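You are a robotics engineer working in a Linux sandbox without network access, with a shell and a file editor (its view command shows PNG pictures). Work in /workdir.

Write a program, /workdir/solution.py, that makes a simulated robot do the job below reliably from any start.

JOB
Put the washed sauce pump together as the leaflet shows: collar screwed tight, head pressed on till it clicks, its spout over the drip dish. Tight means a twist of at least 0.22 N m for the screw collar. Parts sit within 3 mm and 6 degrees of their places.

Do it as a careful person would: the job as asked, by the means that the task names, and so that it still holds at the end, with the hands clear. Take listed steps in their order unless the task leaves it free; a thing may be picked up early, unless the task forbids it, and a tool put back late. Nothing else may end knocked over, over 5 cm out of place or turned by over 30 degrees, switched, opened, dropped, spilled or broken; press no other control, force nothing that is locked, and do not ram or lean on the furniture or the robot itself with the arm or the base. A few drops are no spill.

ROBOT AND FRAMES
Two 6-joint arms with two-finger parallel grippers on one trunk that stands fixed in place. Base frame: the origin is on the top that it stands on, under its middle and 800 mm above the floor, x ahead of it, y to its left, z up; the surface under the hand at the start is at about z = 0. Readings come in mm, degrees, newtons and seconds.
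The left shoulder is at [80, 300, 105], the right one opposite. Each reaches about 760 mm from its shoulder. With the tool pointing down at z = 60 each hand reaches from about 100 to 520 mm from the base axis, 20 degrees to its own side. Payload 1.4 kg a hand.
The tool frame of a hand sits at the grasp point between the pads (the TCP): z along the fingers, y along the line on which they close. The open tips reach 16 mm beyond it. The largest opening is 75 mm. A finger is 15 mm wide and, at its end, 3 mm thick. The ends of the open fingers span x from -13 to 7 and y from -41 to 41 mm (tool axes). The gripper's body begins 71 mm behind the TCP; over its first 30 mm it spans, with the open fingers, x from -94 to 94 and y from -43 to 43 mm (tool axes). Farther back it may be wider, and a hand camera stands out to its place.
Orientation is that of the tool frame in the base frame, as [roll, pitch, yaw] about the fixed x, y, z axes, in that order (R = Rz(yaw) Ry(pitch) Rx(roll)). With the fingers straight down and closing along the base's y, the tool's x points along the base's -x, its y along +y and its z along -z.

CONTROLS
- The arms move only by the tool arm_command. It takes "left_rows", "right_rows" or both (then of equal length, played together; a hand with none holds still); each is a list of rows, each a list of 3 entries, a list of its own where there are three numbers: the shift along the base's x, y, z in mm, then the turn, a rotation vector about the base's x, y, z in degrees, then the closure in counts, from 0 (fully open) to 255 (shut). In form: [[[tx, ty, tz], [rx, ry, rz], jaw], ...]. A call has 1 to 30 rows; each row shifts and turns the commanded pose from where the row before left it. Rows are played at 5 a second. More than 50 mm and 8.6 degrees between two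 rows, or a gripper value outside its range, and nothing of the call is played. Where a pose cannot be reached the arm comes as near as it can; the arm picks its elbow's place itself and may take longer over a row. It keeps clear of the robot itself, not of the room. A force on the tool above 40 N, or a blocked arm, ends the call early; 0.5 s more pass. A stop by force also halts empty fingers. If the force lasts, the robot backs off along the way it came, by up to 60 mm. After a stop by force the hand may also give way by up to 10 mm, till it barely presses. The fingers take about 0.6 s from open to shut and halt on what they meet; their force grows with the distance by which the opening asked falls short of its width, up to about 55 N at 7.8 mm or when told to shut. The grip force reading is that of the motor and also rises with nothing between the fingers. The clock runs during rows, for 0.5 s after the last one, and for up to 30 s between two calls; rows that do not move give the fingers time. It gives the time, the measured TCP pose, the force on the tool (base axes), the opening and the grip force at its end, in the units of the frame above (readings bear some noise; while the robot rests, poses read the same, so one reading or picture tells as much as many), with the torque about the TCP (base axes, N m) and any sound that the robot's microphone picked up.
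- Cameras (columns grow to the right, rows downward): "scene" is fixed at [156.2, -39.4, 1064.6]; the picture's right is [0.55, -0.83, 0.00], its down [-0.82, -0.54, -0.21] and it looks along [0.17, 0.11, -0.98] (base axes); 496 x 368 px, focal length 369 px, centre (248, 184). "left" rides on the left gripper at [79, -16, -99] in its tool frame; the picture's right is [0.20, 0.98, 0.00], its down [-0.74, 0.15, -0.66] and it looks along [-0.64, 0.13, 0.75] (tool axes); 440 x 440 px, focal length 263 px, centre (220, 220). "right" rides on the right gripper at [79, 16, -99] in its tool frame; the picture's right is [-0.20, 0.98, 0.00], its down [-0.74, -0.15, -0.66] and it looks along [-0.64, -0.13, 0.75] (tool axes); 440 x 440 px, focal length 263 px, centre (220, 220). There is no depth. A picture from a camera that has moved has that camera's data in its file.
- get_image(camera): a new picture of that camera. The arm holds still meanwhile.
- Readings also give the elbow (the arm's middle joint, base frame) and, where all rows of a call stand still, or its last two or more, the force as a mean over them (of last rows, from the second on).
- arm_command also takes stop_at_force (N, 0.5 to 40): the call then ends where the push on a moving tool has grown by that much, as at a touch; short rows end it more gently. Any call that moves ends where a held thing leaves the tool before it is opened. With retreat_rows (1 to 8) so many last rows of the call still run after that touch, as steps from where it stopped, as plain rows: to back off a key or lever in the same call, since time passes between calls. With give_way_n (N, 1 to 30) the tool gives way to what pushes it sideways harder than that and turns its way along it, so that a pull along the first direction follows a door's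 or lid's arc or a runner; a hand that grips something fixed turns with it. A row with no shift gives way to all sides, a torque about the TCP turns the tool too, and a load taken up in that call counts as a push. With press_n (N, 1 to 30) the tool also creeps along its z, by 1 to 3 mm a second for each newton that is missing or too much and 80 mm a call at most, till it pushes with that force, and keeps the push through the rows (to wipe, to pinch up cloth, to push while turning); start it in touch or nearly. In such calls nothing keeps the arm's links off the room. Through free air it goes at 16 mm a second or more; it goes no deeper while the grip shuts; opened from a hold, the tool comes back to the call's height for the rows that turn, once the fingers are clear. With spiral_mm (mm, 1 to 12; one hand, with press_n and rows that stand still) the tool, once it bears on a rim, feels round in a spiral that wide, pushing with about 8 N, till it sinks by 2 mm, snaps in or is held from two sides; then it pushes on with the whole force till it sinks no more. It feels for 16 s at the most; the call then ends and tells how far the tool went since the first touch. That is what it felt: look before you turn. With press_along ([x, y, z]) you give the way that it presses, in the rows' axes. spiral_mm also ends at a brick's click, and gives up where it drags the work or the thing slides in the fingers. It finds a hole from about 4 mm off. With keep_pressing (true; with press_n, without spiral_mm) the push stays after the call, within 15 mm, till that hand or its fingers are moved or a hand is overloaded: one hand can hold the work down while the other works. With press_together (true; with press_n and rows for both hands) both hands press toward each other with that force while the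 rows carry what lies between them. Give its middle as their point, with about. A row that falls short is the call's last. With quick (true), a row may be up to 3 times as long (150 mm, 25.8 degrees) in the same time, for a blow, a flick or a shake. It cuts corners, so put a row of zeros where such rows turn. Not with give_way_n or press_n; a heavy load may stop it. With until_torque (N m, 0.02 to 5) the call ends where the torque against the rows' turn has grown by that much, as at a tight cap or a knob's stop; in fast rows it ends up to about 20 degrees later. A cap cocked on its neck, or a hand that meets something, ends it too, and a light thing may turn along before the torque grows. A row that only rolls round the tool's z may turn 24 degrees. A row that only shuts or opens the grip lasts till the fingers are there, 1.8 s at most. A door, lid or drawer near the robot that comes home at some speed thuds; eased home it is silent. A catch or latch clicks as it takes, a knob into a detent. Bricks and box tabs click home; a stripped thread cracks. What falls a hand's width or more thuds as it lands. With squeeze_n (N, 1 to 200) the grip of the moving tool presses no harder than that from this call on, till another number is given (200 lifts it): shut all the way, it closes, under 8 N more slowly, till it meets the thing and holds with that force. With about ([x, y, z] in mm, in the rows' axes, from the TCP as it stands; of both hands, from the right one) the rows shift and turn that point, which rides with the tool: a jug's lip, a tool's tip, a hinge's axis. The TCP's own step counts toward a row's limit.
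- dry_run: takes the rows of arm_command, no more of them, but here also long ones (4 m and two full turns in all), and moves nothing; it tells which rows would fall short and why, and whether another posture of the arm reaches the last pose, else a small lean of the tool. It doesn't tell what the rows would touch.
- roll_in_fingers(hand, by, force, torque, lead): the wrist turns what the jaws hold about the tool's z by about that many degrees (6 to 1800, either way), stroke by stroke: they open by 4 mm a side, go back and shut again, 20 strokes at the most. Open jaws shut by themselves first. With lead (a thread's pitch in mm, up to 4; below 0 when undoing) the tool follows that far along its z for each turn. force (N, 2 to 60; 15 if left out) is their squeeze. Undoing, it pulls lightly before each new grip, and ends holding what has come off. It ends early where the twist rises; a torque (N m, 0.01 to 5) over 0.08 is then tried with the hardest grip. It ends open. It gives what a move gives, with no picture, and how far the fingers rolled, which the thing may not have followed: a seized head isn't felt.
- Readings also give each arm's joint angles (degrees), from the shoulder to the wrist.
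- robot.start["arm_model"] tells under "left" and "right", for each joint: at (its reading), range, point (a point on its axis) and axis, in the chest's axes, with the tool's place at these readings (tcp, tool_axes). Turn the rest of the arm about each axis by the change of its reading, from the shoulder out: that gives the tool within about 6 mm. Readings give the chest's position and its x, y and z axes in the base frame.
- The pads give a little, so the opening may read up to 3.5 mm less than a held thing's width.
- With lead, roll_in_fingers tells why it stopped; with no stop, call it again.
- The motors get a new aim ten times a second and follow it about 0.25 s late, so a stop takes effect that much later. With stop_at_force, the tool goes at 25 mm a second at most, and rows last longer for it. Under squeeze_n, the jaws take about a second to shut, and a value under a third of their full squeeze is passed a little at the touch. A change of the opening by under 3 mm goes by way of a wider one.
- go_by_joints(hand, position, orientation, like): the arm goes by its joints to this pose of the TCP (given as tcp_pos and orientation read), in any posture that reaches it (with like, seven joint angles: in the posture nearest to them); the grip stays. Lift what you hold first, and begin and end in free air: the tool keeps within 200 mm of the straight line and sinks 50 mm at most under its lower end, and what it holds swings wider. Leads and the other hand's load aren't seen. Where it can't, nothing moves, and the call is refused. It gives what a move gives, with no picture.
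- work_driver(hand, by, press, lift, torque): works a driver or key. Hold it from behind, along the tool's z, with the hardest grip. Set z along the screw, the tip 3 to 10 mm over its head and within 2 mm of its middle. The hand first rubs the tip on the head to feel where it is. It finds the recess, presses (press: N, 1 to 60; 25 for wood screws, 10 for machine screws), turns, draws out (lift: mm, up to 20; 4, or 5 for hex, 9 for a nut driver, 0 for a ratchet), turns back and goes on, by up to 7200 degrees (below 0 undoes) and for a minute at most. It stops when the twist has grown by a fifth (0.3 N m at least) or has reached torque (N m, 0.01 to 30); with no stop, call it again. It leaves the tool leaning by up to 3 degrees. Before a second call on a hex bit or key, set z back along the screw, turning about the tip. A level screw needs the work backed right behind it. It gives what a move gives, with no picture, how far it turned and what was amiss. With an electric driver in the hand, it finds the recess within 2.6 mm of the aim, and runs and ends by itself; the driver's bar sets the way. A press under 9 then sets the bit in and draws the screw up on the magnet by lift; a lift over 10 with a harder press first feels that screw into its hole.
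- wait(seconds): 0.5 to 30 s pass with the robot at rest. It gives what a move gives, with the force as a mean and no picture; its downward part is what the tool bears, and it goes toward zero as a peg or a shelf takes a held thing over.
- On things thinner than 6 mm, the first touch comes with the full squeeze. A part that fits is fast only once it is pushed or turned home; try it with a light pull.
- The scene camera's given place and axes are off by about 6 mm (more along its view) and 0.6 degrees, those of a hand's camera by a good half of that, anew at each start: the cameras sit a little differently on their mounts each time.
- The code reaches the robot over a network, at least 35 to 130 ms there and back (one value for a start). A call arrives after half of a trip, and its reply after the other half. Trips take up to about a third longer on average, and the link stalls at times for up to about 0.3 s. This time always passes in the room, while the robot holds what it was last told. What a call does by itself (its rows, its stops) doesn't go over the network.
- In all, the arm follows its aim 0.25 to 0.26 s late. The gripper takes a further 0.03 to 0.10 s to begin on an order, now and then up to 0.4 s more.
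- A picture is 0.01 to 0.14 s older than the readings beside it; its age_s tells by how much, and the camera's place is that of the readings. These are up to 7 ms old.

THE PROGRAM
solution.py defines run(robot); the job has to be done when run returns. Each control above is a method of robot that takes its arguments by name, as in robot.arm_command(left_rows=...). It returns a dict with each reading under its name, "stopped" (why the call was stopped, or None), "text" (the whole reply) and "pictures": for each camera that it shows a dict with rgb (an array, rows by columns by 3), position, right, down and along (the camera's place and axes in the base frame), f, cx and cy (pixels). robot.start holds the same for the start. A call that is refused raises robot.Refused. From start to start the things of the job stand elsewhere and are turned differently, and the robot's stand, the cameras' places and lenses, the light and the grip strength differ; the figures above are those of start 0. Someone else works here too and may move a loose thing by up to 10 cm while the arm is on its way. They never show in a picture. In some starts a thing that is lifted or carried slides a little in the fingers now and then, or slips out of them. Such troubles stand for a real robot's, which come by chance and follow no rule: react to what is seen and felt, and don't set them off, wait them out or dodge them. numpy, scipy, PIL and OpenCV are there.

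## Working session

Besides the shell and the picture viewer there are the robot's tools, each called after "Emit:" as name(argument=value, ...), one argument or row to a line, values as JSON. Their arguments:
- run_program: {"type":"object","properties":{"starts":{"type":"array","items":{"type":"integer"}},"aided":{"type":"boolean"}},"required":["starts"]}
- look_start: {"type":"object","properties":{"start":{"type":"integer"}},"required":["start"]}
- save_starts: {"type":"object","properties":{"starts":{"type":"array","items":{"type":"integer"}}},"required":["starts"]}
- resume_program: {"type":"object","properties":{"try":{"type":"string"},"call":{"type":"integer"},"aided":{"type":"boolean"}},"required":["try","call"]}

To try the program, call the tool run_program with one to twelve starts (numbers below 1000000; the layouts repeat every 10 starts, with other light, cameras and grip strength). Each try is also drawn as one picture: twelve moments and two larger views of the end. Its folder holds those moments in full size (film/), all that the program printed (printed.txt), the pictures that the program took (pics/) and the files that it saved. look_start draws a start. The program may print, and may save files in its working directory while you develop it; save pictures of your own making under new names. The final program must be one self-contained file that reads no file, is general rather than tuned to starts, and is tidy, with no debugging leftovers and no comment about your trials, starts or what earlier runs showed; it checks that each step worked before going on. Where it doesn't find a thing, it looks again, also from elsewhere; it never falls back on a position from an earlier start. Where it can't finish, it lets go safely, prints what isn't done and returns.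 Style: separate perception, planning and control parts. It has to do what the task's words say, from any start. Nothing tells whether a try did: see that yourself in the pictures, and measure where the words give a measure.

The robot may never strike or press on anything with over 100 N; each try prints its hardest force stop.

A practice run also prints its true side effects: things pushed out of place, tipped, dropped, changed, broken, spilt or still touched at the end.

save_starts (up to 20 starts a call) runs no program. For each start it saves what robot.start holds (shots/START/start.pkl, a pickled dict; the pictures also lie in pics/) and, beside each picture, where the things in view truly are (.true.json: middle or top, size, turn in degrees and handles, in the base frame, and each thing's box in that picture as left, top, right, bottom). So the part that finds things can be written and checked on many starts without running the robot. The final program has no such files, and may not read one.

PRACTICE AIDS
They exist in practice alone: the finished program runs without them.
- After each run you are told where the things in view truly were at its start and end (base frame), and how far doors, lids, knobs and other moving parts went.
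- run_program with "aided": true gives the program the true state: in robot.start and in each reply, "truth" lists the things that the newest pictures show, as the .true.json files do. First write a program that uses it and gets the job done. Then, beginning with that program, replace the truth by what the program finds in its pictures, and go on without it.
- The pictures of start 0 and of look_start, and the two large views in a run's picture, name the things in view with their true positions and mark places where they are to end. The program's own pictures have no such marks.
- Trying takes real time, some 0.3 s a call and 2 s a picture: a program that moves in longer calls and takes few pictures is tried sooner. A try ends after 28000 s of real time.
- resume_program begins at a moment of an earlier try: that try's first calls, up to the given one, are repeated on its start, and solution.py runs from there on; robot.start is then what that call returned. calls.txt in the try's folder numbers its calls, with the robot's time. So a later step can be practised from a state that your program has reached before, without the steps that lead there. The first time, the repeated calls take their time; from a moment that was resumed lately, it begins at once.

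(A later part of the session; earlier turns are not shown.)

```bash
cd /workdir/dev && cat src/30_picture.py src/40_belief.py
```

```text
# =====================================================================================
# Perception: edges in pictures
# =====================================================================================

PACKING = np.float32(200)


def packed(image):
    """The image in half the memory."""
    return np.round(image * PACKING).astype(np.int16)


def sample(image, pixels):
    """The values of an image, packed or not, at pixel positions of shape (a, b, 2)."""
    values = cv2.remap(image, np.ascontiguousarray(pixels, np.float32), None, cv2.INTER_LINEAR)
    return values / PACKING if image.dtype == np.int16 else values


def doubled(normals):
    """Directions with their angle doubled, so that both senses of an edge count the same."""
    return np.stack([normals[..., 0] ** 2 - normals[..., 1] ** 2, 2 * normals[..., 0] * normals[..., 1]], -1)


def signature(normals, bright_left):
    """What a picture's field of edges holds where an edge with these normals lies."""
    sided = 0.5 * bright_left[:, None]
    return np.hstack([(1 - sided) * doubled(normals), -sided * normals]).astype(np.float32)


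def blueness(rgb):
    """About 0.4 on the board, 0 on anything grey and below -0.4 on red, whatever the colour cast."""
    red, green, blue = cv2.GaussianBlur(rgb.astype(np.float32), (0, 0), 0.7).transpose(2, 0, 1)
    tint = (green + blue - 2 * red) / (green + blue + 30)
    return tint - np.median(tint[np.abs(tint) < 0.18])


@dataclass
class Shot:
    """A picture as it came, with the arms' readings at the time."""
    camera: str
    data: dict
    joints: dict
    gaps: dict

    def picture(self):
        return Picture(self.camera, self.data, self.data["rgb"])

    def board_picture(self):
        """A picture in which nothing shows but the board's blue."""
        blue = np.clip(blueness(self.data["rgb"]) / 0.14 - 1, 0, 1)
        return Picture(self.camera, self.data, np.dstack([60 + 120 * blue] * 3))


class Picture:
    """A camera's picture, with what is needed to find edges in it."""

    def __init__(self, camera, data, rgb):
        self.camera, self.rgb, self.f = camera, rgb, data["f"]
        self.centre = np.array([data["cx"], data["cy"]]) - 0.5
        vivid = np.clip(3 * rgb.astype(np.float32) - 2 * rgb.mean(-1, np.float32, keepdims=True), 0, 400)
        tone = cv2.GaussianBlur((vivid / 255) ** 0.6 * 255, (0, 0), 0.7)
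        gx, gy = (cv2.Sobel(tone, cv2.CV_32F, *d, scale=1 / 8) for d in ((1, 0), (0, 1)))
        xx, yy, xy = (gx ** 2).mean(-1), (gy ** 2).mean(-1), (gx * gy).mean(-1)
        strength = np.sqrt((xx + yy + np.hypot(xx - yy, 2 * xy)) / 2)
        self.faint = float(np.clip(2.2 * np.percentile(strength, 20), 1.2, 4.0))
        angle = np.arctan2(2 * xy, xx - yy) / 2
        across = np.dstack([np.cos(angle), np.sin(angle)])
        grid = np.indices(strength.shape, np.float32)[::-1].transpose(1, 2, 0)
        crest = (strength >= sample(strength, grid + across)) & (strength > sample(strength, grid - across))
        weight = crest * strength ** 2 / (strength ** 2 + (1.6 * self.faint) ** 2)
        brighter = across * np.sign(across[..., 0] * gx.sum(-1) + across[..., 1] * gy.sum(-1))[..., None]
        self.gx, self.gy = packed(gx), packed(gy)
        self.crests = packed(np.dstack([doubled(across), brighter]) * weight[..., None])

    def likeness(self, look):
        """How much each pixel has of one of the looks that tell the things apart, from 0 to 1."""
        blue, grey = blueness(self.rgb), self.rgb.mean(-1, np.float32)
        light, plain = grey / np.percentile(grey, 95), np.clip(2 - np.abs(blue) / 0.13, 0, 1)
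        glint = cv2.morphologyEx(light, cv2.MORPH_TOPHAT, np.ones((5, 5), np.uint8))
        return {"plain": plain, "red": np.clip(-blue / 0.25 - 1, 0, 1),
                "dark": plain * np.clip(3 - light / 0.2, 0, 1), "white": plain * np.clip(light / 0.2 - 2, 0, 1),
                "glinting": np.clip(cv2.GaussianBlur(glint * plain, (0, 0), 1.8) / 0.07, 0, 1)}[look]

    @lru_cache(maxsize=6)
    def field(self, blur):
        """Thin edges, as doubled directions and as directions to their brighter side, smeared to peak at about 1."""
        return cv2.GaussianBlur(self.crests * np.float32(2.4 * blur / PACKING), (0, 0), blur)

    def project(self, local):
        """Pixels of points in the camera's frame."""
        return local[..., :2] / np.maximum(local[..., 2:], 1) * self.f + self.centre

    def inside(self, local, border=3):
        height, width = self.rgb.shape[:2]
        pixels = self.project(local)
        return (local[..., 2] > 25) & (pixels > border).all(-1) & (pixels < (width - border, height - border)).all(-1)

    def normals(self, local, tangents):
        along = unit(self.project(local + 0.1 * tangents) - self.project(local))
        return np.stack([-along[..., 1], along[..., 0]], -1)

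    def nearest_edges(self, pixels, normals, bright_left, reach):
        """How far along each normal the best edge lies, and whether there is one."""
        steps = np.arange(-reach - 0.5, reach + 0.6, 0.5)
        track = pixels[:, None] + normals[:, None] * steps[:, None]
        gx, gy = sample(self.gx, track), sample(self.gy, track)
        nx, ny = normals[:, :1, None], normals[:, 1:, None]
        rise = gx * nx + gy * ny
        across, along = np.sqrt((rise ** 2).mean(-1)), np.sqrt(((gy * nx - gx * ny) ** 2).mean(-1))
        before, here, after = across[:, :-2], across[:, 1:-1], across[:, 2:]
        peak = (here >= before) & (here > after) & (here > self.faint) & (here > 1.8 * along[:, 1:-1])
        peak &= ~bright_left[:, None] | (rise[:, 1:-1].sum(-1) < 0)
        merit = peak * np.sqrt(np.minimum(here, 12)) * np.exp(-0.5 * (steps[1:-1] / (0.6 * reach)) ** 2)
        best = np.arange(len(pixels)), merit.argmax(1)
        bend = np.minimum(before[best] - 2 * here[best] + after[best], -1e-6)
        found = merit[best] > 0
        return found * (steps[1:-1][best[1]] + 0.25 * (before[best] - after[best]) / bend), found


@dataclass
class Match:
    """How a thing lies in a picture, as a twist from where it was expected."""
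    twist: np.ndarray
    information: np.ndarray
    pull: np.ndarray
    support: float
    pinned: float
    count: int

    def surpasses(self, support):
        """Whether more of the outline fits than chance would add to that share."""
        return self.support > support + 1.5 / self.count ** 0.8


class Outline:
    """The edge points of a thing that a camera should see. Twists turn them about `pivot`, else about its origin."""

    def __init__(self, picture, camera, shape, pose, blockers, pivot=None):
        self.picture, self.camera, self.pivot = picture, camera, pose.p if pivot is None else pivot
        eye = pose.local(camera.p)
        points, tangents, edge, bright_left = shape.outline(eye)
        local = camera.local(pose(points))
        way = np.cumsum(np.minimum(norm(np.diff(picture.project(local), axis=0, prepend=0), axis=1), 1.5))
        seen = (np.diff(way // 1.5, prepend=-1) > 0) & picture.inside(local) & ~shape.hides(points, eye, -0.4)
        for other, at, margin in blockers:
            if seen.any():
                seen[seen] = ~other.hides(at.local(pose(points[seen])), at.local(camera.p), margin)
        self.points, self.tangents = pose(points[seen]) - self.pivot, tangents[seen] @ pose.R.T
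        self.edge, self.bright_left = edge[seen], bright_left[seen]

    def __len__(self):
        return len(self.points)

    def place(self, twist):
        """Pixels, normals and depths, and how the pixels move with a further twist."""
        pose = Pose(self.pivot).nudged(twist)
        arm = self.points @ pose.R.T
        local = self.camera.local(arm + pose.p)
        normals = self.picture.normals(local, self.tangents @ pose.R.T @ self.camera.R)
        depth = np.maximum(local[:, 2], 1)
        slope = np.concatenate([np.broadcast_to(np.eye(2), (len(arm), 2, 2)),
                                -local[:, :2, None] / depth[:, None, None]], 2)
        slope = slope @ self.camera.R.T * (self.picture.f / depth)[:, None, None]
        motion = np.concatenate([slope, np.cross(arm[:, None], slope)], 2)
        return self.picture.project(local), normals, depth, motion

    def edges(self, twist, reach):
        """For each point: its normal, how it moves along it, how far off the picture's edge is, and its weight."""
        pixels, normals, depth, motion = self.place(twist)
        offset, found = self.picture.nearest_edges(pixels, normals, self.bright_left, reach)
        sharing = np.minimum(np.bincount(self.edge)[self.edge], 14)
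        trust = found / (0.5 ** 2 + sharing * (0.2 ** 2 + (0.15 * self.picture.f / depth) ** 2))
        return normals, np.einsum("ni,nij->nj", normals, motion), offset, trust


def search_twist(outlines, root):
    """The twist, within a spread of root @ root.T, that lays the outlines best on their pictures' edges."""
    stride = max(1, sum(map(len, outlines)) // (70 + 40 * len(outlines)))
    placed = [[values[::stride] for values in outline.place(np.zeros(6))] for outline in outlines]
    across = np.vstack([np.einsum("ni,nij->nj", normals, motion) for _, normals, _, motion in placed]) @ root
    _, sizes, modes = np.linalg.svd(across / np.sqrt(len(across)), full_matrices=False)
    modes, sizes = root @ modes[sizes > 0.5].T, sizes[sizes > 0.5]
    if not len(sizes):
        return np.zeros(6)
    random, count = np.random.default_rng(0), int(np.clip(12 * np.prod(np.maximum(sizes, 1)), 200, 4000))
    guesses = np.vstack([0 * sizes, 1.3 * random.standard_normal((count, len(sizes)))])
    for blur, keep, step in ((2.5, 24, 1.5), (1.5, 10, 0.7), (0.9, 1, 0)):
        merit = -0.008 * (guesses ** 2).sum(1)
        for outline, (pixels, normals, _, motion) in zip(outlines, placed):
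            moved = pixels[:, None] + (motion @ modes @ guesses.T).transpose(0, 2, 1)
            wanted = signature(normals, outline.bright_left[::stride])
            merit += np.einsum("nkc,nc->k", sample(outline.picture.field(blur), moved), wanted) / len(across)
        best = guesses[np.argsort(-merit)[:keep]]
        jitter = random.standard_normal((25 * keep, len(sizes))) * np.minimum(step / sizes, 0.7)
        guesses = np.vstack([best, np.repeat(best, 25, 0) + jitter])
    return modes @ best[0]


def fit_outlines(outlines, covariance, tolerance=0.9):
    """Lays one thing's outlines on their pictures' edges, given the spread of where the thing may be."""
    values, vectors = np.linalg.eigh(covariance)
    root = vectors * np.sqrt(np.maximum(values, 1e-12))
    twist = search_twist(outlines, root)
    for reach in (3.0, 2.0, 1.5 * tolerance / 0.9):
        normals, J, offset, trust = map(np.concatenate, zip(*(outline.edges(twist, reach) for outline in outlines)))
        wanted = offset + J @ twist
        for _ in range(3):
            weight = trust / (1 + ((wanted - J @ twist) / (0.35 * reach)) ** 2)
            information, pull = J.T @ (J * weight[:, None]), J.T @ (weight * wanted)
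            twist = root @ np.linalg.solve(np.eye(6) + root.T @ information @ root, root.T @ pull)
    good = (trust > 0) & (np.abs(wanted - J @ twist) < tolerance)
    return Match(twist, information, pull, good.mean(), np.linalg.eigvalsh(normals[good].T @ normals[good])[0], len(good))


# =====================================================================================
# Perception: one Kalman filter for the arms' errors, the cameras and the things
# =====================================================================================

OFFSET, SAG, WANDER, BASE, TIP = (slice(6 * i, 6 * i + 6) for i in range(5))
WANDER_SIZE = rad([0.15, 0.12, 0.12, 0.15, 0.15, 0.15])
ARM_USUAL = np.r_[np.zeros(6), rad([0, 0.05, 0.08, 0.22, 0.75, 0]), np.zeros(9), rad([0, -0.7, 0]), 0, 0, -1, 0, 0, 0]
ARM_DOUBT = np.r_[rad([1.3, 1.1, 1.2, 2.5, 2.0, 3.0]), rad([0.01, 0.05, 0.1, 0.25, 0.4, 0.3]), WANDER_SIZE,
                  [2.0] * 3, rad([0.25, 0.35, 0.2]), [0.7] * 3, rad([0.2] * 3)]


class Belief:
    """A tree of frames with their joint uncertainty. A hand's frame is its true tool pose."""

    def __init__(self, joints, scene_camera):
        self.joints, self.gaps = dict(joints), dict.fromkeys(HANDS, FULL_OPENING)
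        self.value, self.slot, self.parent, self.P = {}, {}, {}, np.zeros((0, 0))
        for hand in HANDS:
            self.put(hand, ARM_USUAL.copy(), np.diag(ARM_DOUBT ** 2))
            self.put(hand + " camera", MOUNT[hand], spread(2.7, 0.3), hand)
        self.put("scene camera", scene_camera, spread((6, 6, 10), 0.65))

    def put(self, name, value, covariance, parent=None):
        """Sets a frame anew, relative to its parent."""
        if name not in self.slot:
            self.slot[name] = slice(len(self.P), len(self.P) + len(covariance))
            self.P = np.pad(self.P, (0, len(covariance)))
        slot = self.slot[name]
        self.P[slot], self.P[:, slot] = 0, 0
        self.P[slot, slot] = covariance
        self.value[name], self.parent[name] = value, parent

    def drop(self, name):
        self.value.pop(name, None)

    def things(self):
        return [name for name in SHAPES if name in self.value and self.root(name) in self.value]

    def root(self, name):
        """The hand that carries a frame, else the thing that it rests on in the end."""
        return name if self.parent[name] is None else self.root(self.parent[name])

    def tool(self, hand, q):
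        """The true tool pose at these readings, and how it depends on the arm's errors."""
        errors = self.value[hand]
        load = gravity_torques(*chain(hand, q))
        points, axes, tool = chain(hand, q + errors[OFFSET] + errors[SAG] * load + errors[WANDER])
        by_joint = np.vstack([np.cross(axes, tool.p - points).T, axes.T])
        J = np.hstack([by_joint, by_joint * load, by_joint, carry_twist(tool.p - ARM_BASE[hand]),
                       np.kron(np.eye(2), tool.R)])
        return tool.nudged(J[:, BASE] @ errors[BASE] + J[:, TIP] @ errors[TIP]), J

    def frame(self, name):
        """A frame's pose, and its twist for a change of the state."""
        if name is None:
            return Pose(), np.zeros((6, len(self.P)))
        above, J = self.frame(self.parent[name])
        if name in HANDS:
            pose, J[:, self.slot[name]] = self.tool(name, self.joints[name])
            return pose, J
        pose = above @ self.value[name]
        J = carry_twist(pose.p - above.p) @ J
        J[:, self.slot[name]] += np.kron(np.eye(2), above.R)
        return pose, J

    def pose(self, name):
        return self.frame(name)[0]

    def relative(self, name, other):
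        """Both poses, and the twist of the first against the second for a change of the state."""
        (pose, J), (base, J_base) = self.frame(name), self.frame(other)
        return pose, base, J - carry_twist(pose.p - base.p) @ J_base

    def doubt(self, name, other, point=(0, 0, 0)):
        """The covariance of a point of one frame against another frame."""
        pose, _, J = self.relative(name, other)
        J = carry_twist(pose.R @ point) @ J
        return J @ self.P @ J.T

    def readings_for(self, hand, tool):
        """The joint readings at which the tool truly has this pose."""
        q = inverse(hand, tool)[0]
        for _ in range(4):
            q = inverse(hand, forward(hand, q).nudged(tool.twist_from(self.tool(hand, q)[0])))[0]
        return q

    def learn(self, J, information, pull):
        PJ = self.P @ J.T
        gain = PJ @ np.linalg.inv(np.eye(len(J)) + information @ J @ PJ)
        change = gain @ pull
        self.P -= gain @ information @ PJ.T
        self.P = (self.P + self.P.T) / 2
        for name, value in self.value.items():
            step = change[self.slot[name]]
            self.value[name] = value.nudged(step) if isinstance(value, Pose) else value + step

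    def measure(self, J, errors, deviations):
        weights = 1 / np.asarray(deviations, float) ** 2
        self.learn(np.atleast_2d(J), np.diag(weights), weights * errors)

    def loosen(self, name, covariance, point=(0, 0, 0)):
        """Allows for a thing having moved about one of its points."""
        A = carry_twist(-self.value[name].R @ point)
        self.P[self.slot[name], self.slot[name]] += A @ covariance @ A.T

    def attach(self, name, parent):
        """From now on the frame moves with that parent."""
        pose, above, J = self.relative(name, parent)
        F = np.eye(len(self.P))
        F[self.slot[name]] = np.kron(np.eye(2), above.R.T) @ J
        self.P = F @ self.P @ F.T
        self.value[name], self.parent[name] = above.inv() @ pose, parent

    def clasp(self, name, hand, point, squared):
        """The pads have centred a point of the thing between them, and laid the `squared` axes of it parallel."""
        self.attach(name, hand)
        self.loosen(name, spread((0.6, 3, 0.4), (3, 1, 3) if squared else 1), point)
        held, J = self.value[name], np.zeros((6, len(self.P)))
        J[:, self.slot[name]] = carry_twist(held.R @ point)
        self.measure(J[1], -held(point)[1], [0.35])
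        for axis in squared:
            direction = self.value[name].R[:, axis]
            self.measure(np.cross(direction, (0, 1, 0)) @ J[3:], -direction[1], [rad(0.7)])

    def wander_slots(self, hand):
        return np.arange(len(self.P))[self.slot[hand]][WANDER]

    def arm_moved(self, hand, q):
        """New readings: the part of the joints' error that wanders fades with the way gone."""
        way = np.abs(q - self.joints[hand])
        kept = np.exp(-way.max() / rad(60) - np.minimum(way / rad(6), 0.25))
        slots = self.wander_slots(hand)
        self.value[hand][WANDER] *= kept
        self.P[slots] *= kept[:, None]
        self.P[:, slots] *= kept
        self.P[slots, slots] += (1 - kept ** 2) * WANDER_SIZE ** 2
        self.joints[hand] = q

    def read(self, joints, gaps):
        for hand in HANDS:
            self.arm_moved(hand, joints[hand])
        self.gaps = dict(gaps)

    def blockers(self, camera, but=None):
        """All that can hide something from a camera, each with a margin for its doubt."""
        found = [(SHAPES[name], self.pose(name), -0.4) for name in self.things() if name != but]
        found.append((RISER, Pose(self.pose("board").p), -4.0))
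        for hand in HANDS:
            found.append((gripper_shape(round(self.gaps[hand])), self.pose(hand), 1.0 if hand == camera else 5.0))
            if hand != camera:
                found += [(LINK_SHAPE, pose, 0.0) for pose in link_poses(hand, self.joints[hand])]
        return found

    def see_fingers(self, picture):
        hand = picture.camera
        tool, camera, J = self.relative(hand, hand + " camera")
        held = [(SHAPES[name], self.pose(name), 1.5) for name in self.things() if self.root(name) == hand]
        outline = Outline(picture, camera, finger_outline(self.gaps[hand]), tool, held)
        if len(outline) > 20:
            match = fit_outlines([outline], J @ self.P @ J.T)
            if match.support > 0.6:
                self.learn(J, match.information / 2, match.pull / 2)

    def see_board_roughly(self, picture):
        """Updates loosely from a picture of the board's blue alone. Gives the number of edge points that fit."""
        pose, camera, J = self.relative("board", picture.camera + " camera")
        outline = Outline(picture, camera, BOARD_PLATE, pose, self.blockers(picture.camera, "board"))
        if len(outline) < 40:
            return 0
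        match = fit_outlines([outline], J @ self.P @ J.T, 1.5)
        if match.support < 0.3 or match.pinned < 6:
            return 0
        self.learn(J, match.information / 20, match.pull / 20)
        return match.support * match.count

    def matches(self, picture, names, *doubts):
        """How the things, moved as one with the first, fit the picture under each of the state's covariances.

        Gives nothing if too little of them is in view.
        """
        pose, camera, J = self.relative(names[0], picture.camera + " camera")
        shown = [name for name in names if picture.inside(camera.local(self.pose(name)(SHAPES[name].middle)), -150)]
        outlines = [Outline(picture, camera, SHAPES[name], self.pose(name), self.blockers(picture.camera, name), pose.p)
                    for name in shown]
        if sum(map(len, outlines)) < 12:
            return []
        choices = [[outline for outline in outlines if len(outline)]]
        if names[0] in CLOSE_UPS and norm(pose.p - camera.p) < 200:
            blockers = self.blockers(picture.camera, names[0])
            choices = [[Outline(picture, camera, shape, pose, blockers)] for shape in CLOSE_UPS[names[0]]]
        return [max((fit_outlines(outlines, J @ P @ J.T) for outlines in choices), key=lambda match: match.support)
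                for P in doubts]

    def follow(self, picture, name, upset):
        """Takes it that a thing has been upset, with all that rests on it, if the picture clearly speaks for that.

        Where the stand seems to have moved, the camera's arm may as well be further off than thought.
        """
        upset_belief = copy.deepcopy(self)
        upset_belief.loosen(name, *upset)
        if name == "stand" and picture.camera in HANDS:
            slots = self.wander_slots(picture.camera)
            upset_belief.P[slots, slots] += (2.5 * WANDER_SIZE) ** 2
        names = [name] + [thing for thing in self.things() if thing != name and self.root(thing) == name]
        with suppress(ValueError):
            match, rival = self.matches(picture, names, self.P, upset_belief.P)
            if rival.surpasses(max(match.support + 0.1, 0.6)) and rival.pinned > 2.5:
                self.P = upset_belief.P
                self.learn(self.relative(name, picture.camera + " camera")[2], rival.information / 4, rival.pull / 4)

    def see(self, picture, name):
        """Updates from how a thing lies in the picture, near where it is thought to be.

        Gives the match, False if the thing is not there, and None if too little of it is in view to tell.
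        """
        for match in self.matches(picture, [name], self.P):
            if not match.surpasses(0.5):
                return False
            if match.pinned > 2.5:
                self.learn(self.relative(name, picture.camera + " camera")[2], match.information, match.pull)
                return match
        return None

    def see_stem(self, picture):
        """Updates from the two sides of the seated piston's stem, faint as they are."""
        for match in self.matches(picture, ["piston"], self.P):
            if match.surpasses(0.38):
                self.learn(self.relative("piston", picture.camera + " camera")[2], match.information, match.pull)

    def look(self, picture, upsets=None):
        """Updates from a picture, the big things first. `upsets` tells how some of them may have been moved."""
        for name, upset in (upsets or {}).items():
            self.follow(picture, name, upset)
        return {name: self.see(picture, name) for name in sorted(self.things(), key=lambda name: -SHAPES[name].extent)}


LINK_SHAPE = Shape().drum(48, -30, 280)


def link_poses(hand, q):
    """Frames along the upper arm and the forearm."""
    points = chain(hand, q)[0]
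    return [Pose(a, swing(UP, unit(b - a))) for a, b in ((points[1], points[2]), (points[2], points[4]))]
```

```bash
cd /workdir/dev && cat src/50_find.py src/70_control.py
```

```text
# =====================================================================================
# Perception: finding things whose place is not known
# =====================================================================================

TILE = 60.0
ROUND_PARTS = ("barrel", "ball", "spring", "piston", "collar")


def find_board(belief, shot):
    """Puts the board, the largest blue thing in the scene camera's picture, into the belief."""
    picture, camera = shot.board_picture(), belief.pose("scene camera")
    count, labels, stats, _ = cv2.connectedComponentsWithStats((picture.rgb[..., 0] > 120).astype(np.uint8))
    if count < 2 or stats[1:, cv2.CC_STAT_AREA].max() < 1000:
        return False
    pixels = np.argwhere(labels == 1 + stats[1:, cv2.CC_STAT_AREA].argmax())[:, ::-1]
    rays = np.c_[(pixels - picture.centre) / picture.f, np.ones(len(pixels))] @ camera.R.T
    points = camera.p + rays * (BOARD_Z - camera.p[2]) / rays[:, 2:]
    (x, y), _, turn = cv2.minAreaRect(points[:, :2].astype(np.float32))
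    belief.put("board", standing(x, y, CLOTH_Z, wrap(rad(turn), np.pi / 2) - np.pi / 2),
               spread((12, 12, 0.3), (0.05, 0.05, 5)))
    return belief.see_board_roughly(picture) > 0


@dataclass(frozen=True)
class Sought:
    """How a thing is searched for: the look of some points on it, the grid's step, and its turns about z.

    It rates at `least` where it is, and lower where it is not.
    """
    look: str
    marks: np.ndarray
    least: float
    step: float
    turns: np.ndarray = (0.0,)


def marks_on(radius, *heights):
    return np.vstack([radius * spin(2, rad(np.arange(0, 360, 60)))[:, :, 0] + z * UP for z in heights])


def turns(step, whole):
    return rad(np.arange(0, whole, step))


SOUGHT = {
    "stand": Sought("red", np.array([(x, -14.5, z) for x in (-30, 0, 30) for z in (47, 75)]), 0.55, 6, turns(7.5, 360)),
    "lid": Sought("plain", marks_on(40, LID_PLATE + 0.5), 0.85, 5, turns(7.5, 180)),
    "head": Sought("red", marks_on(10, 27), 0.75, 4, turns(15, 360)),
    "dish": Sought("plain", marks_on(18, 12), 0.9, 4, turns(10, 180)),
    "collar": Sought("dark", marks_on(17, 12), 0.7, 3),
    "barrel": Sought("white", marks_on(14.2, 30, 60, 88.5), 0.75, 3),
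    "spring": Sought("glinting", marks_on(9.8, 12, 25, 38), 0.55, 2.5),
    "piston": Sought("dark", marks_on(8, 13.6), 0.65, 2.5),
    "ball": Sought("glinting", marks_on(1, 7), 0.52, 2),
}


class View:
    """A picture from a known camera pose, in which the robot and the things already found are masked.

    If it is to show one of those things, only what lies before that is masked.
    """

    def __init__(self, picture, belief, of=None):
        self.picture, self.camera = picture, belief.pose(picture.camera + " camera")
        self.blockers, self.riser = belief.blockers(picture.camera, of), Pose(belief.pose("board").p)
        far = norm(belief.pose(of)(SHAPES[of].middle) - self.camera.p) + 15 if of else np.inf
        free = np.ones(picture.rgb.shape[:2], np.float32)
        for shape, pose, _ in self.blockers:
            for solid in shape.solids[1:None if of else 2] if shape in (SHAPES["board"], RISER) else shape.solids:
                local = self.camera.local(pose(solid.cloud))
                if (local[:, 2] > 5).sum() > 2 and norm(local, axis=1).min() < far:
                    corners = picture.project(local[local[:, 2] > 5]).round().astype(np.int32)
                    cv2.fillConvexPoly(free, cv2.convexHull(corners), 0)
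        self.free = packed(cv2.erode(free, np.ones((7, 7), np.uint8)))
        self.layers = {}

    def layer(self, blur, look):
        """The smeared edges, the mask, and the likeness to a look where that is not masked."""
        if (blur, look) not in self.layers:
            free = self.free[..., None] / PACKING
            edges = cv2.GaussianBlur(self.picture.crests[..., :2] * free, (0, 0), blur) * (2.4 * blur / PACKING)
            edges /= np.maximum(norm(edges, axis=-1, keepdims=True), 1)
            self.layers[blur, look] = packed(np.dstack([edges, free, free * self.picture.likeness(look)[..., None]]))
        return self.layers[blur, look]

    def worth(self, points):
        """How well the view shows what lies about the points."""
        local = self.camera.local(points)
        shown = sample(self.free, self.picture.project(local)[None])[0] * (local[:, 2] > 40)
        shown *= ~RISER.hides(self.riser.local(points), self.riser.local(self.camera.p), -4)
        return shown.mean() * min(1.0, (self.picture.f / norm(local, axis=1).mean()) ** 1.5)

    def evidence(self, name, pose, shifts):
        """For each shift of the thing: the share of its edges in view, that of them that shows, and the same
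        for its marks."""
        shape, sought, picture = SHAPES[name], SOUGHT[name], self.picture
        eye, shifts = pose.local(self.camera.p), (shifts @ self.camera.R).astype(np.float32)
        points, tangents = shape.outline(eye)[:2]
        chosen = np.flatnonzero(~shape.hides(points, eye, -0.4))
        chosen = chosen[np.linspace(0, len(chosen) - 1, 48).astype(int)]
        local = self.camera.local(pose(points[chosen]))
        normals = doubled(picture.normals(local, tangents[chosen] @ pose.R.T @ self.camera.R)).astype(np.float32)
        layer = self.layer(1.5 if sought.step * picture.f < 3 * local[:, 2].mean() else 2.5, sought.look)
        values = sample(layer, picture.project(local[:, None].astype(np.float32) + shifts))
        marks = sought.marks[(shape.distance(sought.marks) < -2) | ~shape.hides(sought.marks, eye, -0.4)]
        marked = np.zeros((2, len(shifts)))
        if len(marks):
            marked = sample(layer, picture.project(self.camera.local(pose(marks))[:, None] + shifts)).mean(0).T[2:]
        return np.array([values[..., 2].mean(0), np.einsum("nkc,nc->k", values[..., :2], normals) / 48, *marked])


def resting_height(board, points, reach):
    """About how high a thing rests whose underside reaches so far around each point."""
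    beyond = np.abs(board.local(points)[..., :2]).max(-1) - BOARD_SIZE / 2
    return np.interp(beyond, (0, reach), (BOARD_Z, CLOTH_Z)) * (points[..., 0] > board.p[0] + RISER_EDGE - 5)


def rate(views, name, pose, shifts):
    """How much the views speak for the thing being at `pose`, moved by each of the shifts."""
    around = pose(SHAPES[name].middle) + shifts[::max(1, len(shifts) // 16)]
    worths = np.array([view.worth(around) for view in views])
    total = np.zeros((4, len(shifts)))
    for i in np.argsort(-worths)[:7]:
        if worths[i] > 0.02:
            nearness = min(1.0, (views[i].picture.f / norm(views[i].camera.p - pose.p)) ** 1.5)
            total += nearness * views[i].evidence(name, pose, shifts)
    return total[1] / (total[0] + 0.5) + 0.4 * total[3] / (total[2] + 0.3)


def shows(view, name, pose):
    """Whether one view shows the thing within a few mm of `pose`; None if too little of that place is in view."""
    edges_seen, edges, marks_seen, marks = view.evidence(name, pose, np.mgrid[-4:5:2, -4:5:2, :1].reshape(3, -1).T)
    if edges_seen.max() < 0.3:
        return None
    return bool((edges / (edges_seen + 0.05) + 0.4 * marks / (marks_seen + 0.05)).max() > SOUGHT[name].least)


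def work_area(belief, step, around=None, front=-260):
    """A grid over the table within the arms' reach, or over as much of it as lies `around` a point."""
    board = belief.pose("board")
    x, y = np.meshgrid(np.arange(front + step / 2, 220, step), np.arange(-340 + step / 2, 255, step))
    points = board.p + np.c_[x.ravel(), y.ravel(), np.zeros(x.size)]
    points[:, 2] = resting_height(board, points, 1) + 6
    points = points[points[:, 0] + step / 2 > 80]
    if around is None:
        return points
    distances = norm((points - around)[:, :2], axis=1)
    return points[distances < distances.min() + 115 + step / 2]


def propose(views, board, name, attitudes, tiles, count):
    """The likeliest poses of the thing on a grid over the tiles, as (rating, pose)."""
    step, found = SOUGHT[name].step, []
    ticks = np.arange(-TILE / 2, TILE / 2, step)
    grid = np.stack(np.meshgrid(ticks, ticks, [0.0]), -1).reshape(-1, 3)
    for tile in tiles:
        spots = tile + grid
        spots[:, 2] = resting_height(board, spots, 0.6 * np.ptp(SHAPES[name].cloud[:, 0]) / 2)
        for attitude in attitudes:
            ratings = rate(views, name, attitude.moved(spots.mean(0)), spots - spots.mean(0))
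            found.append((ratings.max(), attitude.moved(spots[ratings.argmax()])))
    chosen = []
    for rating, pose in sorted(found, key=lambda entry: -entry[0]):
        if len(chosen) < count and all(norm(pose.p - other.p) > 2 * step or norm(pose.R - other.R) > 0.5
                                       for _, other in chosen):
            chosen.append((rating, pose))
    return chosen


def resting_doubt(board, name, pose, leaning):
    """How a thing may be turned and raised, about its middle: more so where it lies across the board's edge."""
    beyond = np.abs(board.local(pose(SHAPES[name].cloud))[:, :2]).max(-1) - BOARD_SIZE / 2
    height, tilt = (2.5, 5) if leaning or beyond.min() < 1 and beyond.max() > -1 else (0.5, 0.6)
    if name in ("stand", "head") or pose.p[2] < CLOTH_Z - 10:
        height, tilt = max(height, 1.5), max(tilt, 2.5)
    doubt = spread((3, 3, height), (tilt, tilt, 5))
    if name in ROUND_PARTS:
        across = np.eye(6)
        across[3:, 3:] -= np.outer(pose.axis, pose.axis)
        doubt = across @ doubt @ across.T
    return doubt


@dataclass
class Find:
    rating: float = 0.0
    pose: Pose = None
    leaning: bool = False


def refine(views, board, name, pose, leaning=False):
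    """Lays the thing on the edges of all views at once. Unusual attitudes are rated a little lower."""
    shape = SHAPES[name]
    if name == "head" and norm((pose.p - board(HEAD_PEG))[:2]) < 9 and pose.axis[2] > 0.9 and not leaning:
        pose = Pose(board(HEAD_PEG), pose.R)
    best = sorted(views, key=lambda view: -view.worth(pose(shape.cloud)))[:8]
    for share in (1, 0.3):
        outlines = [Outline(view.picture, view.camera, shape, pose, view.blockers) for view in best]
        outlines = [outline for outline in outlines if len(outline) > 8]
        if outlines:
            A = carry_twist(-pose.R @ shape.middle)
            doubt = share * A @ resting_doubt(board, name, pose, leaning) @ A.T
            pose = pose.nudged(fit_outlines(outlines, doubt, 1.3).twist)
    rating = rate(views, name, pose, np.zeros((1, 3)))[0]
    return Find(rating - 0.04 * leaning - 0.02 * (pose.axis[2] < 0.7), pose, leaning)


def lean(views, name, pose):
    """Tries ever smaller tilts and shifts, as for a thing that rests on something else."""
    random, middle, best = np.random.default_rng(0), Pose(SHAPES[name].middle), (-np.inf, pose)
    for size in (1, 0.6, 0.35, 0.2):
        centre = best[1] @ middle
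        shifts = np.vstack([0 * UP, size * random.normal(4 * UP * (size == 1), 7, (250, 3))])
        for turn in np.vstack([0 * UP, random.normal(0, rad(14) * size, (40, 3))]):
            turned = Pose(centre.p, exp(turn) @ centre.R) @ middle.inv()
            ratings = rate(views, name, turned, shifts)
            best = max(best, (ratings.max(), turned.moved(shifts[ratings.argmax()])), key=lambda entry: entry[0])
    return best[1]


def locate(views, board, name, tiles, dropped):
    """How the thing lies best on these tiles: upright if the views clearly show that, else in any attitude."""
    def candidates(attitude, angles, count):
        attitudes = [Pose(R=spin(2, angle)) @ attitude for angle in angles]
        return [refine(views, board, name, pose) for _, pose in propose(views, board, name, attitudes, tiles, count)]

    found = candidates(Pose(), SOUGHT[name].turns, 4)
    if name not in ("stand", "ball") and (dropped or max(find.rating for find in found) < SOUGHT[name].least + 0.17):
        for attitude in FALLEN.get(name, []):
            found += candidates(attitude, SOUGHT[name].turns if attitude.axis[2] < -0.9 else turns(12, 360), 3)
        found.sort(key=lambda find: -find.rating)
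        found += [refine(views, board, name, lean(views, name, find.pose), True) for find in found[:4]]
    return max(found, key=lambda find: find.rating)


class Survey:
    """Pictures from all round, gone through again and again as more things are found in them."""

    def __init__(self, belief, shots):
        self.belief, self.shots = belief, shots
        self.pictures = [shot.picture() for shot in shots]

    def replay(self, pictures):
        """Gives the pictures one by one, with the belief's arms as they stood for each."""
        now = dict(self.belief.joints), dict(self.belief.gaps)
        for shot, picture in zip(self.shots, pictures):
            self.belief.read(shot.joints, shot.gaps)
            yield picture
        self.belief.read(*now)

    def calibrate(self):
        """Finds the arms' errors roughly from the board's blue, beginning with the fullest views of it."""
        belief = self.belief
        shown = [len(Outline(picture, belief.pose(picture.camera + " camera"), BOARD_PLATE, belief.pose("board"),
                             belief.blockers(picture.camera, "board"))) for picture in self.replay(self.pictures)]
        order = np.argsort(shown)[::-1]
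        self.shots, self.pictures = ([items[i] for i in order] for items in (self.shots, self.pictures))
        for picture in self.replay(shot.board_picture() for shot in self.shots):
            belief.see_board_roughly(picture)
        self.views()

    def views(self):
        """Fits all that is known to the pictures, without counting them as seen yet."""
        doubt, views = self.belief.P.copy(), []
        for picture in self.replay(self.pictures):
            self.belief.look(picture)
            views.append(View(picture, self.belief))
        self.belief.P = doubt
        return views

    def find(self, names, tiles, dropped=False):
        """Puts the things into the belief anew. Gives the names of those that do not show; they stay as they were."""
        belief, missing = self.belief, []
        former = {name: belief.value.pop(name) for name in names if name in belief.value}
        for name in names:
            find = locate(self.views(), belief.pose("board"), name, tiles, dropped)
            if find.rating < SOUGHT[name].least:
                missing.append(name)
                continue
            belief.put(name, find.pose, np.zeros((6, 6)))
            doubt = resting_doubt(belief.pose("board"), name, find.pose, find.leaning)
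            belief.loosen(name, 0.15 * doubt, SHAPES[name].middle)
        for picture in self.replay(self.pictures):
            belief.look(picture)
        belief.value.update({name: former[name] for name in missing if name in former})
        return missing


# =====================================================================================
# Control: rows for the arms
# =====================================================================================

STICTION = rad([0.33, 0.5, -0.55, 0.5, 0.35, 0.33])
SETTLING = np.outer([0.8, -0.65, 0.5, -0.4, 0.3, -0.2, 0.1, 0], rad([0.7, 1, -1, 1, 1, 1]))
STIFFNESS = np.array([80.0, 80, 80, 10, 10, 10])


class Stopped(Trouble):
    """The robot ended a move early."""


def eased(count):
    """Shares of the way for about `count` rows that start and end gently."""
    steps = np.r_[0.5, np.ones(max(int(np.ceil(count - 1.2)), 0)), 0.5, 0.2]
    return np.cumsum(steps) / steps.sum()


def trembling(postures):
    """The postures with a small tremor, which keeps the joints from sticking."""
    postures = np.vstack([postures, postures[-1], postures[-1], postures[-1]])
    sizes = 0.7 * (-1.0) ** np.arange(len(postures))
    sizes[-2:] *= (0.8, 0)
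    return postures + np.outer(sizes, STICTION)


class Arms:
    """Moves the arms and keeps the belief's readings up to date."""

    def __init__(self, robot, belief):
        self.robot, self.belief, self.reply = robot, belief, robot.start
        self.aim, self.opening = copy.deepcopy(belief.joints), dict.fromkeys(HANDS, FULL_OPENING)
        self.last_moved, self.sounds = HANDS[0], ""

    def command(self, hand, rows, **options):
        """Sends one call. Gives the reason if it ends early."""
        try:
            reply = self.robot.arm_command(**{hand + "_rows": rows}, **options)
        except self.robot.Refused as refusal:
            return str(refusal)
        self.reply, self.last_moved = reply, hand
        self.sounds += str(reply.get("heard") or "")
        self.belief.read({hand: read_joints(reply, hand) for hand in HANDS},
                         {hand: reply[hand + "_finger_gap"] for hand in HANDS})
        return reply["stopped"] or next((reply[key] for key in reply if "out of reach" in key), None)

    def shoot(self, camera):
        data = self.robot.get_image(camera=camera)["pictures"][camera]
        return Shot(camera, data, dict(self.belief.joints), dict(self.belief.gaps))

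    def play(self, hand, postures, openings=None, **options):
        """Sends the postures as rows. Raises Stopped if the robot ends them early."""
        poses = forward(hand, np.vstack([self.aim[hand], postures]))
        openings = np.broadcast_to(self.opening[hand] if openings is None else openings, len(postures))
        steps = [poses[i + 1].twist_from(poses[i]) for i in range(len(postures))]
        if any(norm(step[:3]) > 49.5 or norm(step[3:]) > rad(8.55) for step in steps):
            raise NoWay(f"the {hand} arm cannot move that way")
        rows = [[step[:3].tolist(), np.degrees(step[3:]).tolist(), round(255 * (1 - opening / FULL_OPENING))]
                for step, opening in zip(steps, openings)]
        self.opening[hand] = float(openings[-1])
        for first in range(0, len(rows), 30):
            reason = self.command(hand, rows[first:first + 30], **options)
            if reason:
                self.rest(hand)
                raise Stopped(reason)
        self.aim[hand] = np.array(postures[-1])

    def rest(self, hand):
        """Takes the posture that the arm has come to as the one that it was told."""
        self.aim[hand] = self.belief.joints[hand].copy()

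    def settle(self, hand, postures, share=1.0):
        """Plays the postures and ends with a fading shake, which frees the joints.

        So much of what they are then still off is taken as lasting, and made up for from then on.
        """
        self.play(hand, np.vstack([postures, postures[-1] + SETTLING]))
        self.aim[hand] += share * (self.belief.joints[hand] - self.aim[hand])

    def travel(self, hand, goal, opening=None, floor=TRAVEL_Z):
        """Goes to the readings `goal` by a free way."""
        postures = [self.aim[hand]]
        for q in Room(self.belief, hand).route(goal, max(self.belief.gaps[hand], opening or 0), floor):
            poses = forward(hand, np.linspace(postures[-1], q, 11))
            steps = np.array([poses[i + 1].twist_from(poses[i]) for i in range(10)])
            count = 10 * max(norm(steps[:, :3], axis=1).max() / 36, norm(steps[:, 3:], axis=1).max() / rad(8),
                             np.abs(q - postures[-1]).max() / rad(80))
            postures += list(postures[-1] + np.outer(eased(count), q - postures[-1]))
        self.play(hand, np.array(postures[1:] + [goal]), opening)

    def line(self, hand, tool, step):
        """Postures along the straight way to a true tool pose."""
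        start = forward(hand, self.aim[hand])
        twist = forward(hand, self.belief.readings_for(hand, tool)).twist_from(start)
        shares = eased(max(norm(twist[:3]) / step, norm(twist[3:]) / rad(min(step, 6))))
        postures, margins = inverse(hand, Pose(start.p + np.outer(shares, twist[:3]),
                                               exp(np.outer(shares, twist[3:])) @ start.R))
        if margins.min() < rad(-2):
            raise NoWay(f"the {hand} hand cannot reach there")
        return postures

    def steer(self, hand, tool, share=1.0):
        """Goes straight to a pose in free air, as exactly as may be."""
        self.settle(hand, self.line(hand, tool, 10.0), share)

    def creep(self, hand, tool, step=2.5):
        """Goes slowly and straight, near things or in touch with them."""
        self.play(hand, trembling(self.line(hand, tool, step)))

    def correct(self, hand, tool):
        """Creeps on by most of what the tool is still off a pose; the rest of that is chance."""
        self.creep(hand, self.told(hand).moved(0.65 * (tool.p - self.belief.pose(hand).p)))

    def turn(self, hand, postures, torque):
        """Plays postures that turn something. Tells whether it came to resist with that torque (N m)."""
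        try:
            self.play(hand, postures, until_torque=torque)
        except Stopped as stop:
            if "torque" not in str(stop):
                raise
            return True
        return False

    def exerted(self, hand, point):
        """The force (N) of the hand as measured, and its torque (N m) about a point."""
        force, torque = (-np.array(self.reply[f"{hand}_wrist_{what}"]) for what in ("force", "torque"))
        return force, torque + np.cross(self.belief.pose(hand).p - point, force) / 1000

    def ease(self, hand, goal):
        """Takes the aim gently to other joint angles, while the hand holds on to something fixed."""
        start = self.aim[hand]
        step = forward(hand, goal).twist_from(forward(hand, start))
        shares = eased(max(norm(step[:3]) / 12, norm(step[3:]) / rad(3), 3))
        self.play(hand, np.vstack([trembling(start + np.outer(shares, goal - start)), goal, goal]))

    def bear(self, hand, point, force, torque=(0, 0, 0)):
        """Pushes and twists at a point of something fixed: the soft joints are aimed on by what is still missing.

        Across the wanted directions, where much of the reading is friction, only half of that is made up for.
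        """
        force, torque = ((missing + unit(wanted) * (unit(wanted) @ missing)) / 2 for wanted, missing in
                         zip(np.array([force, torque]), np.subtract((force, torque), self.exerted(hand, point))))
        points, axes, tool = chain(hand, self.belief.joints[hand])
        levers = np.cross(axes, tool(self.belief.pose(hand).local(point)) - points) / 1000
        self.ease(hand, self.aim[hand] + (levers @ force + axes @ torque) / STIFFNESS)

    def relax(self, hand):
        """Stops pushing and twisting."""
        self.ease(hand, self.belief.joints[hand])

    def told(self, hand):
        """The true tool pose that the arm is aiming at."""
        return self.belief.tool(hand, self.aim[hand])[0]

    def jaws(self, hand, *openings):
        self.play(hand, np.tile(self.aim[hand], (len(openings), 1)), np.clip(openings, 0, FULL_OPENING))

    def let_go(self, hand):
        """Opens the fingers gently and draws them back."""
        self.jaws(hand, *(self.belief.gaps[hand] + np.array([-1, 3, 7, 12, 24, 24])))
        self.steer(hand, backed(self.belief.pose(hand), BACK_OFF))

    def park(self, hand, floor=TRAVEL_Z):
        if np.abs(self.aim[hand] - PARKED[hand]).max() > rad(3):
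            self.travel(hand, PARKED[hand], floor=floor)

    def rise(self, hand):
        """Leaves the start pose upward, before anything is known of what lies around."""
        tool = forward(hand, self.aim[hand])
        high = inverse(hand, Pose(tool.p + 90 * UP, tool.R @ spin(1, rad(-20))))[0]
        self.play(hand, np.vstack([a + np.outer(eased(9), b - a)
                                   for a, b in ((self.aim[hand], high), (high, PARKED[hand]))]))
```

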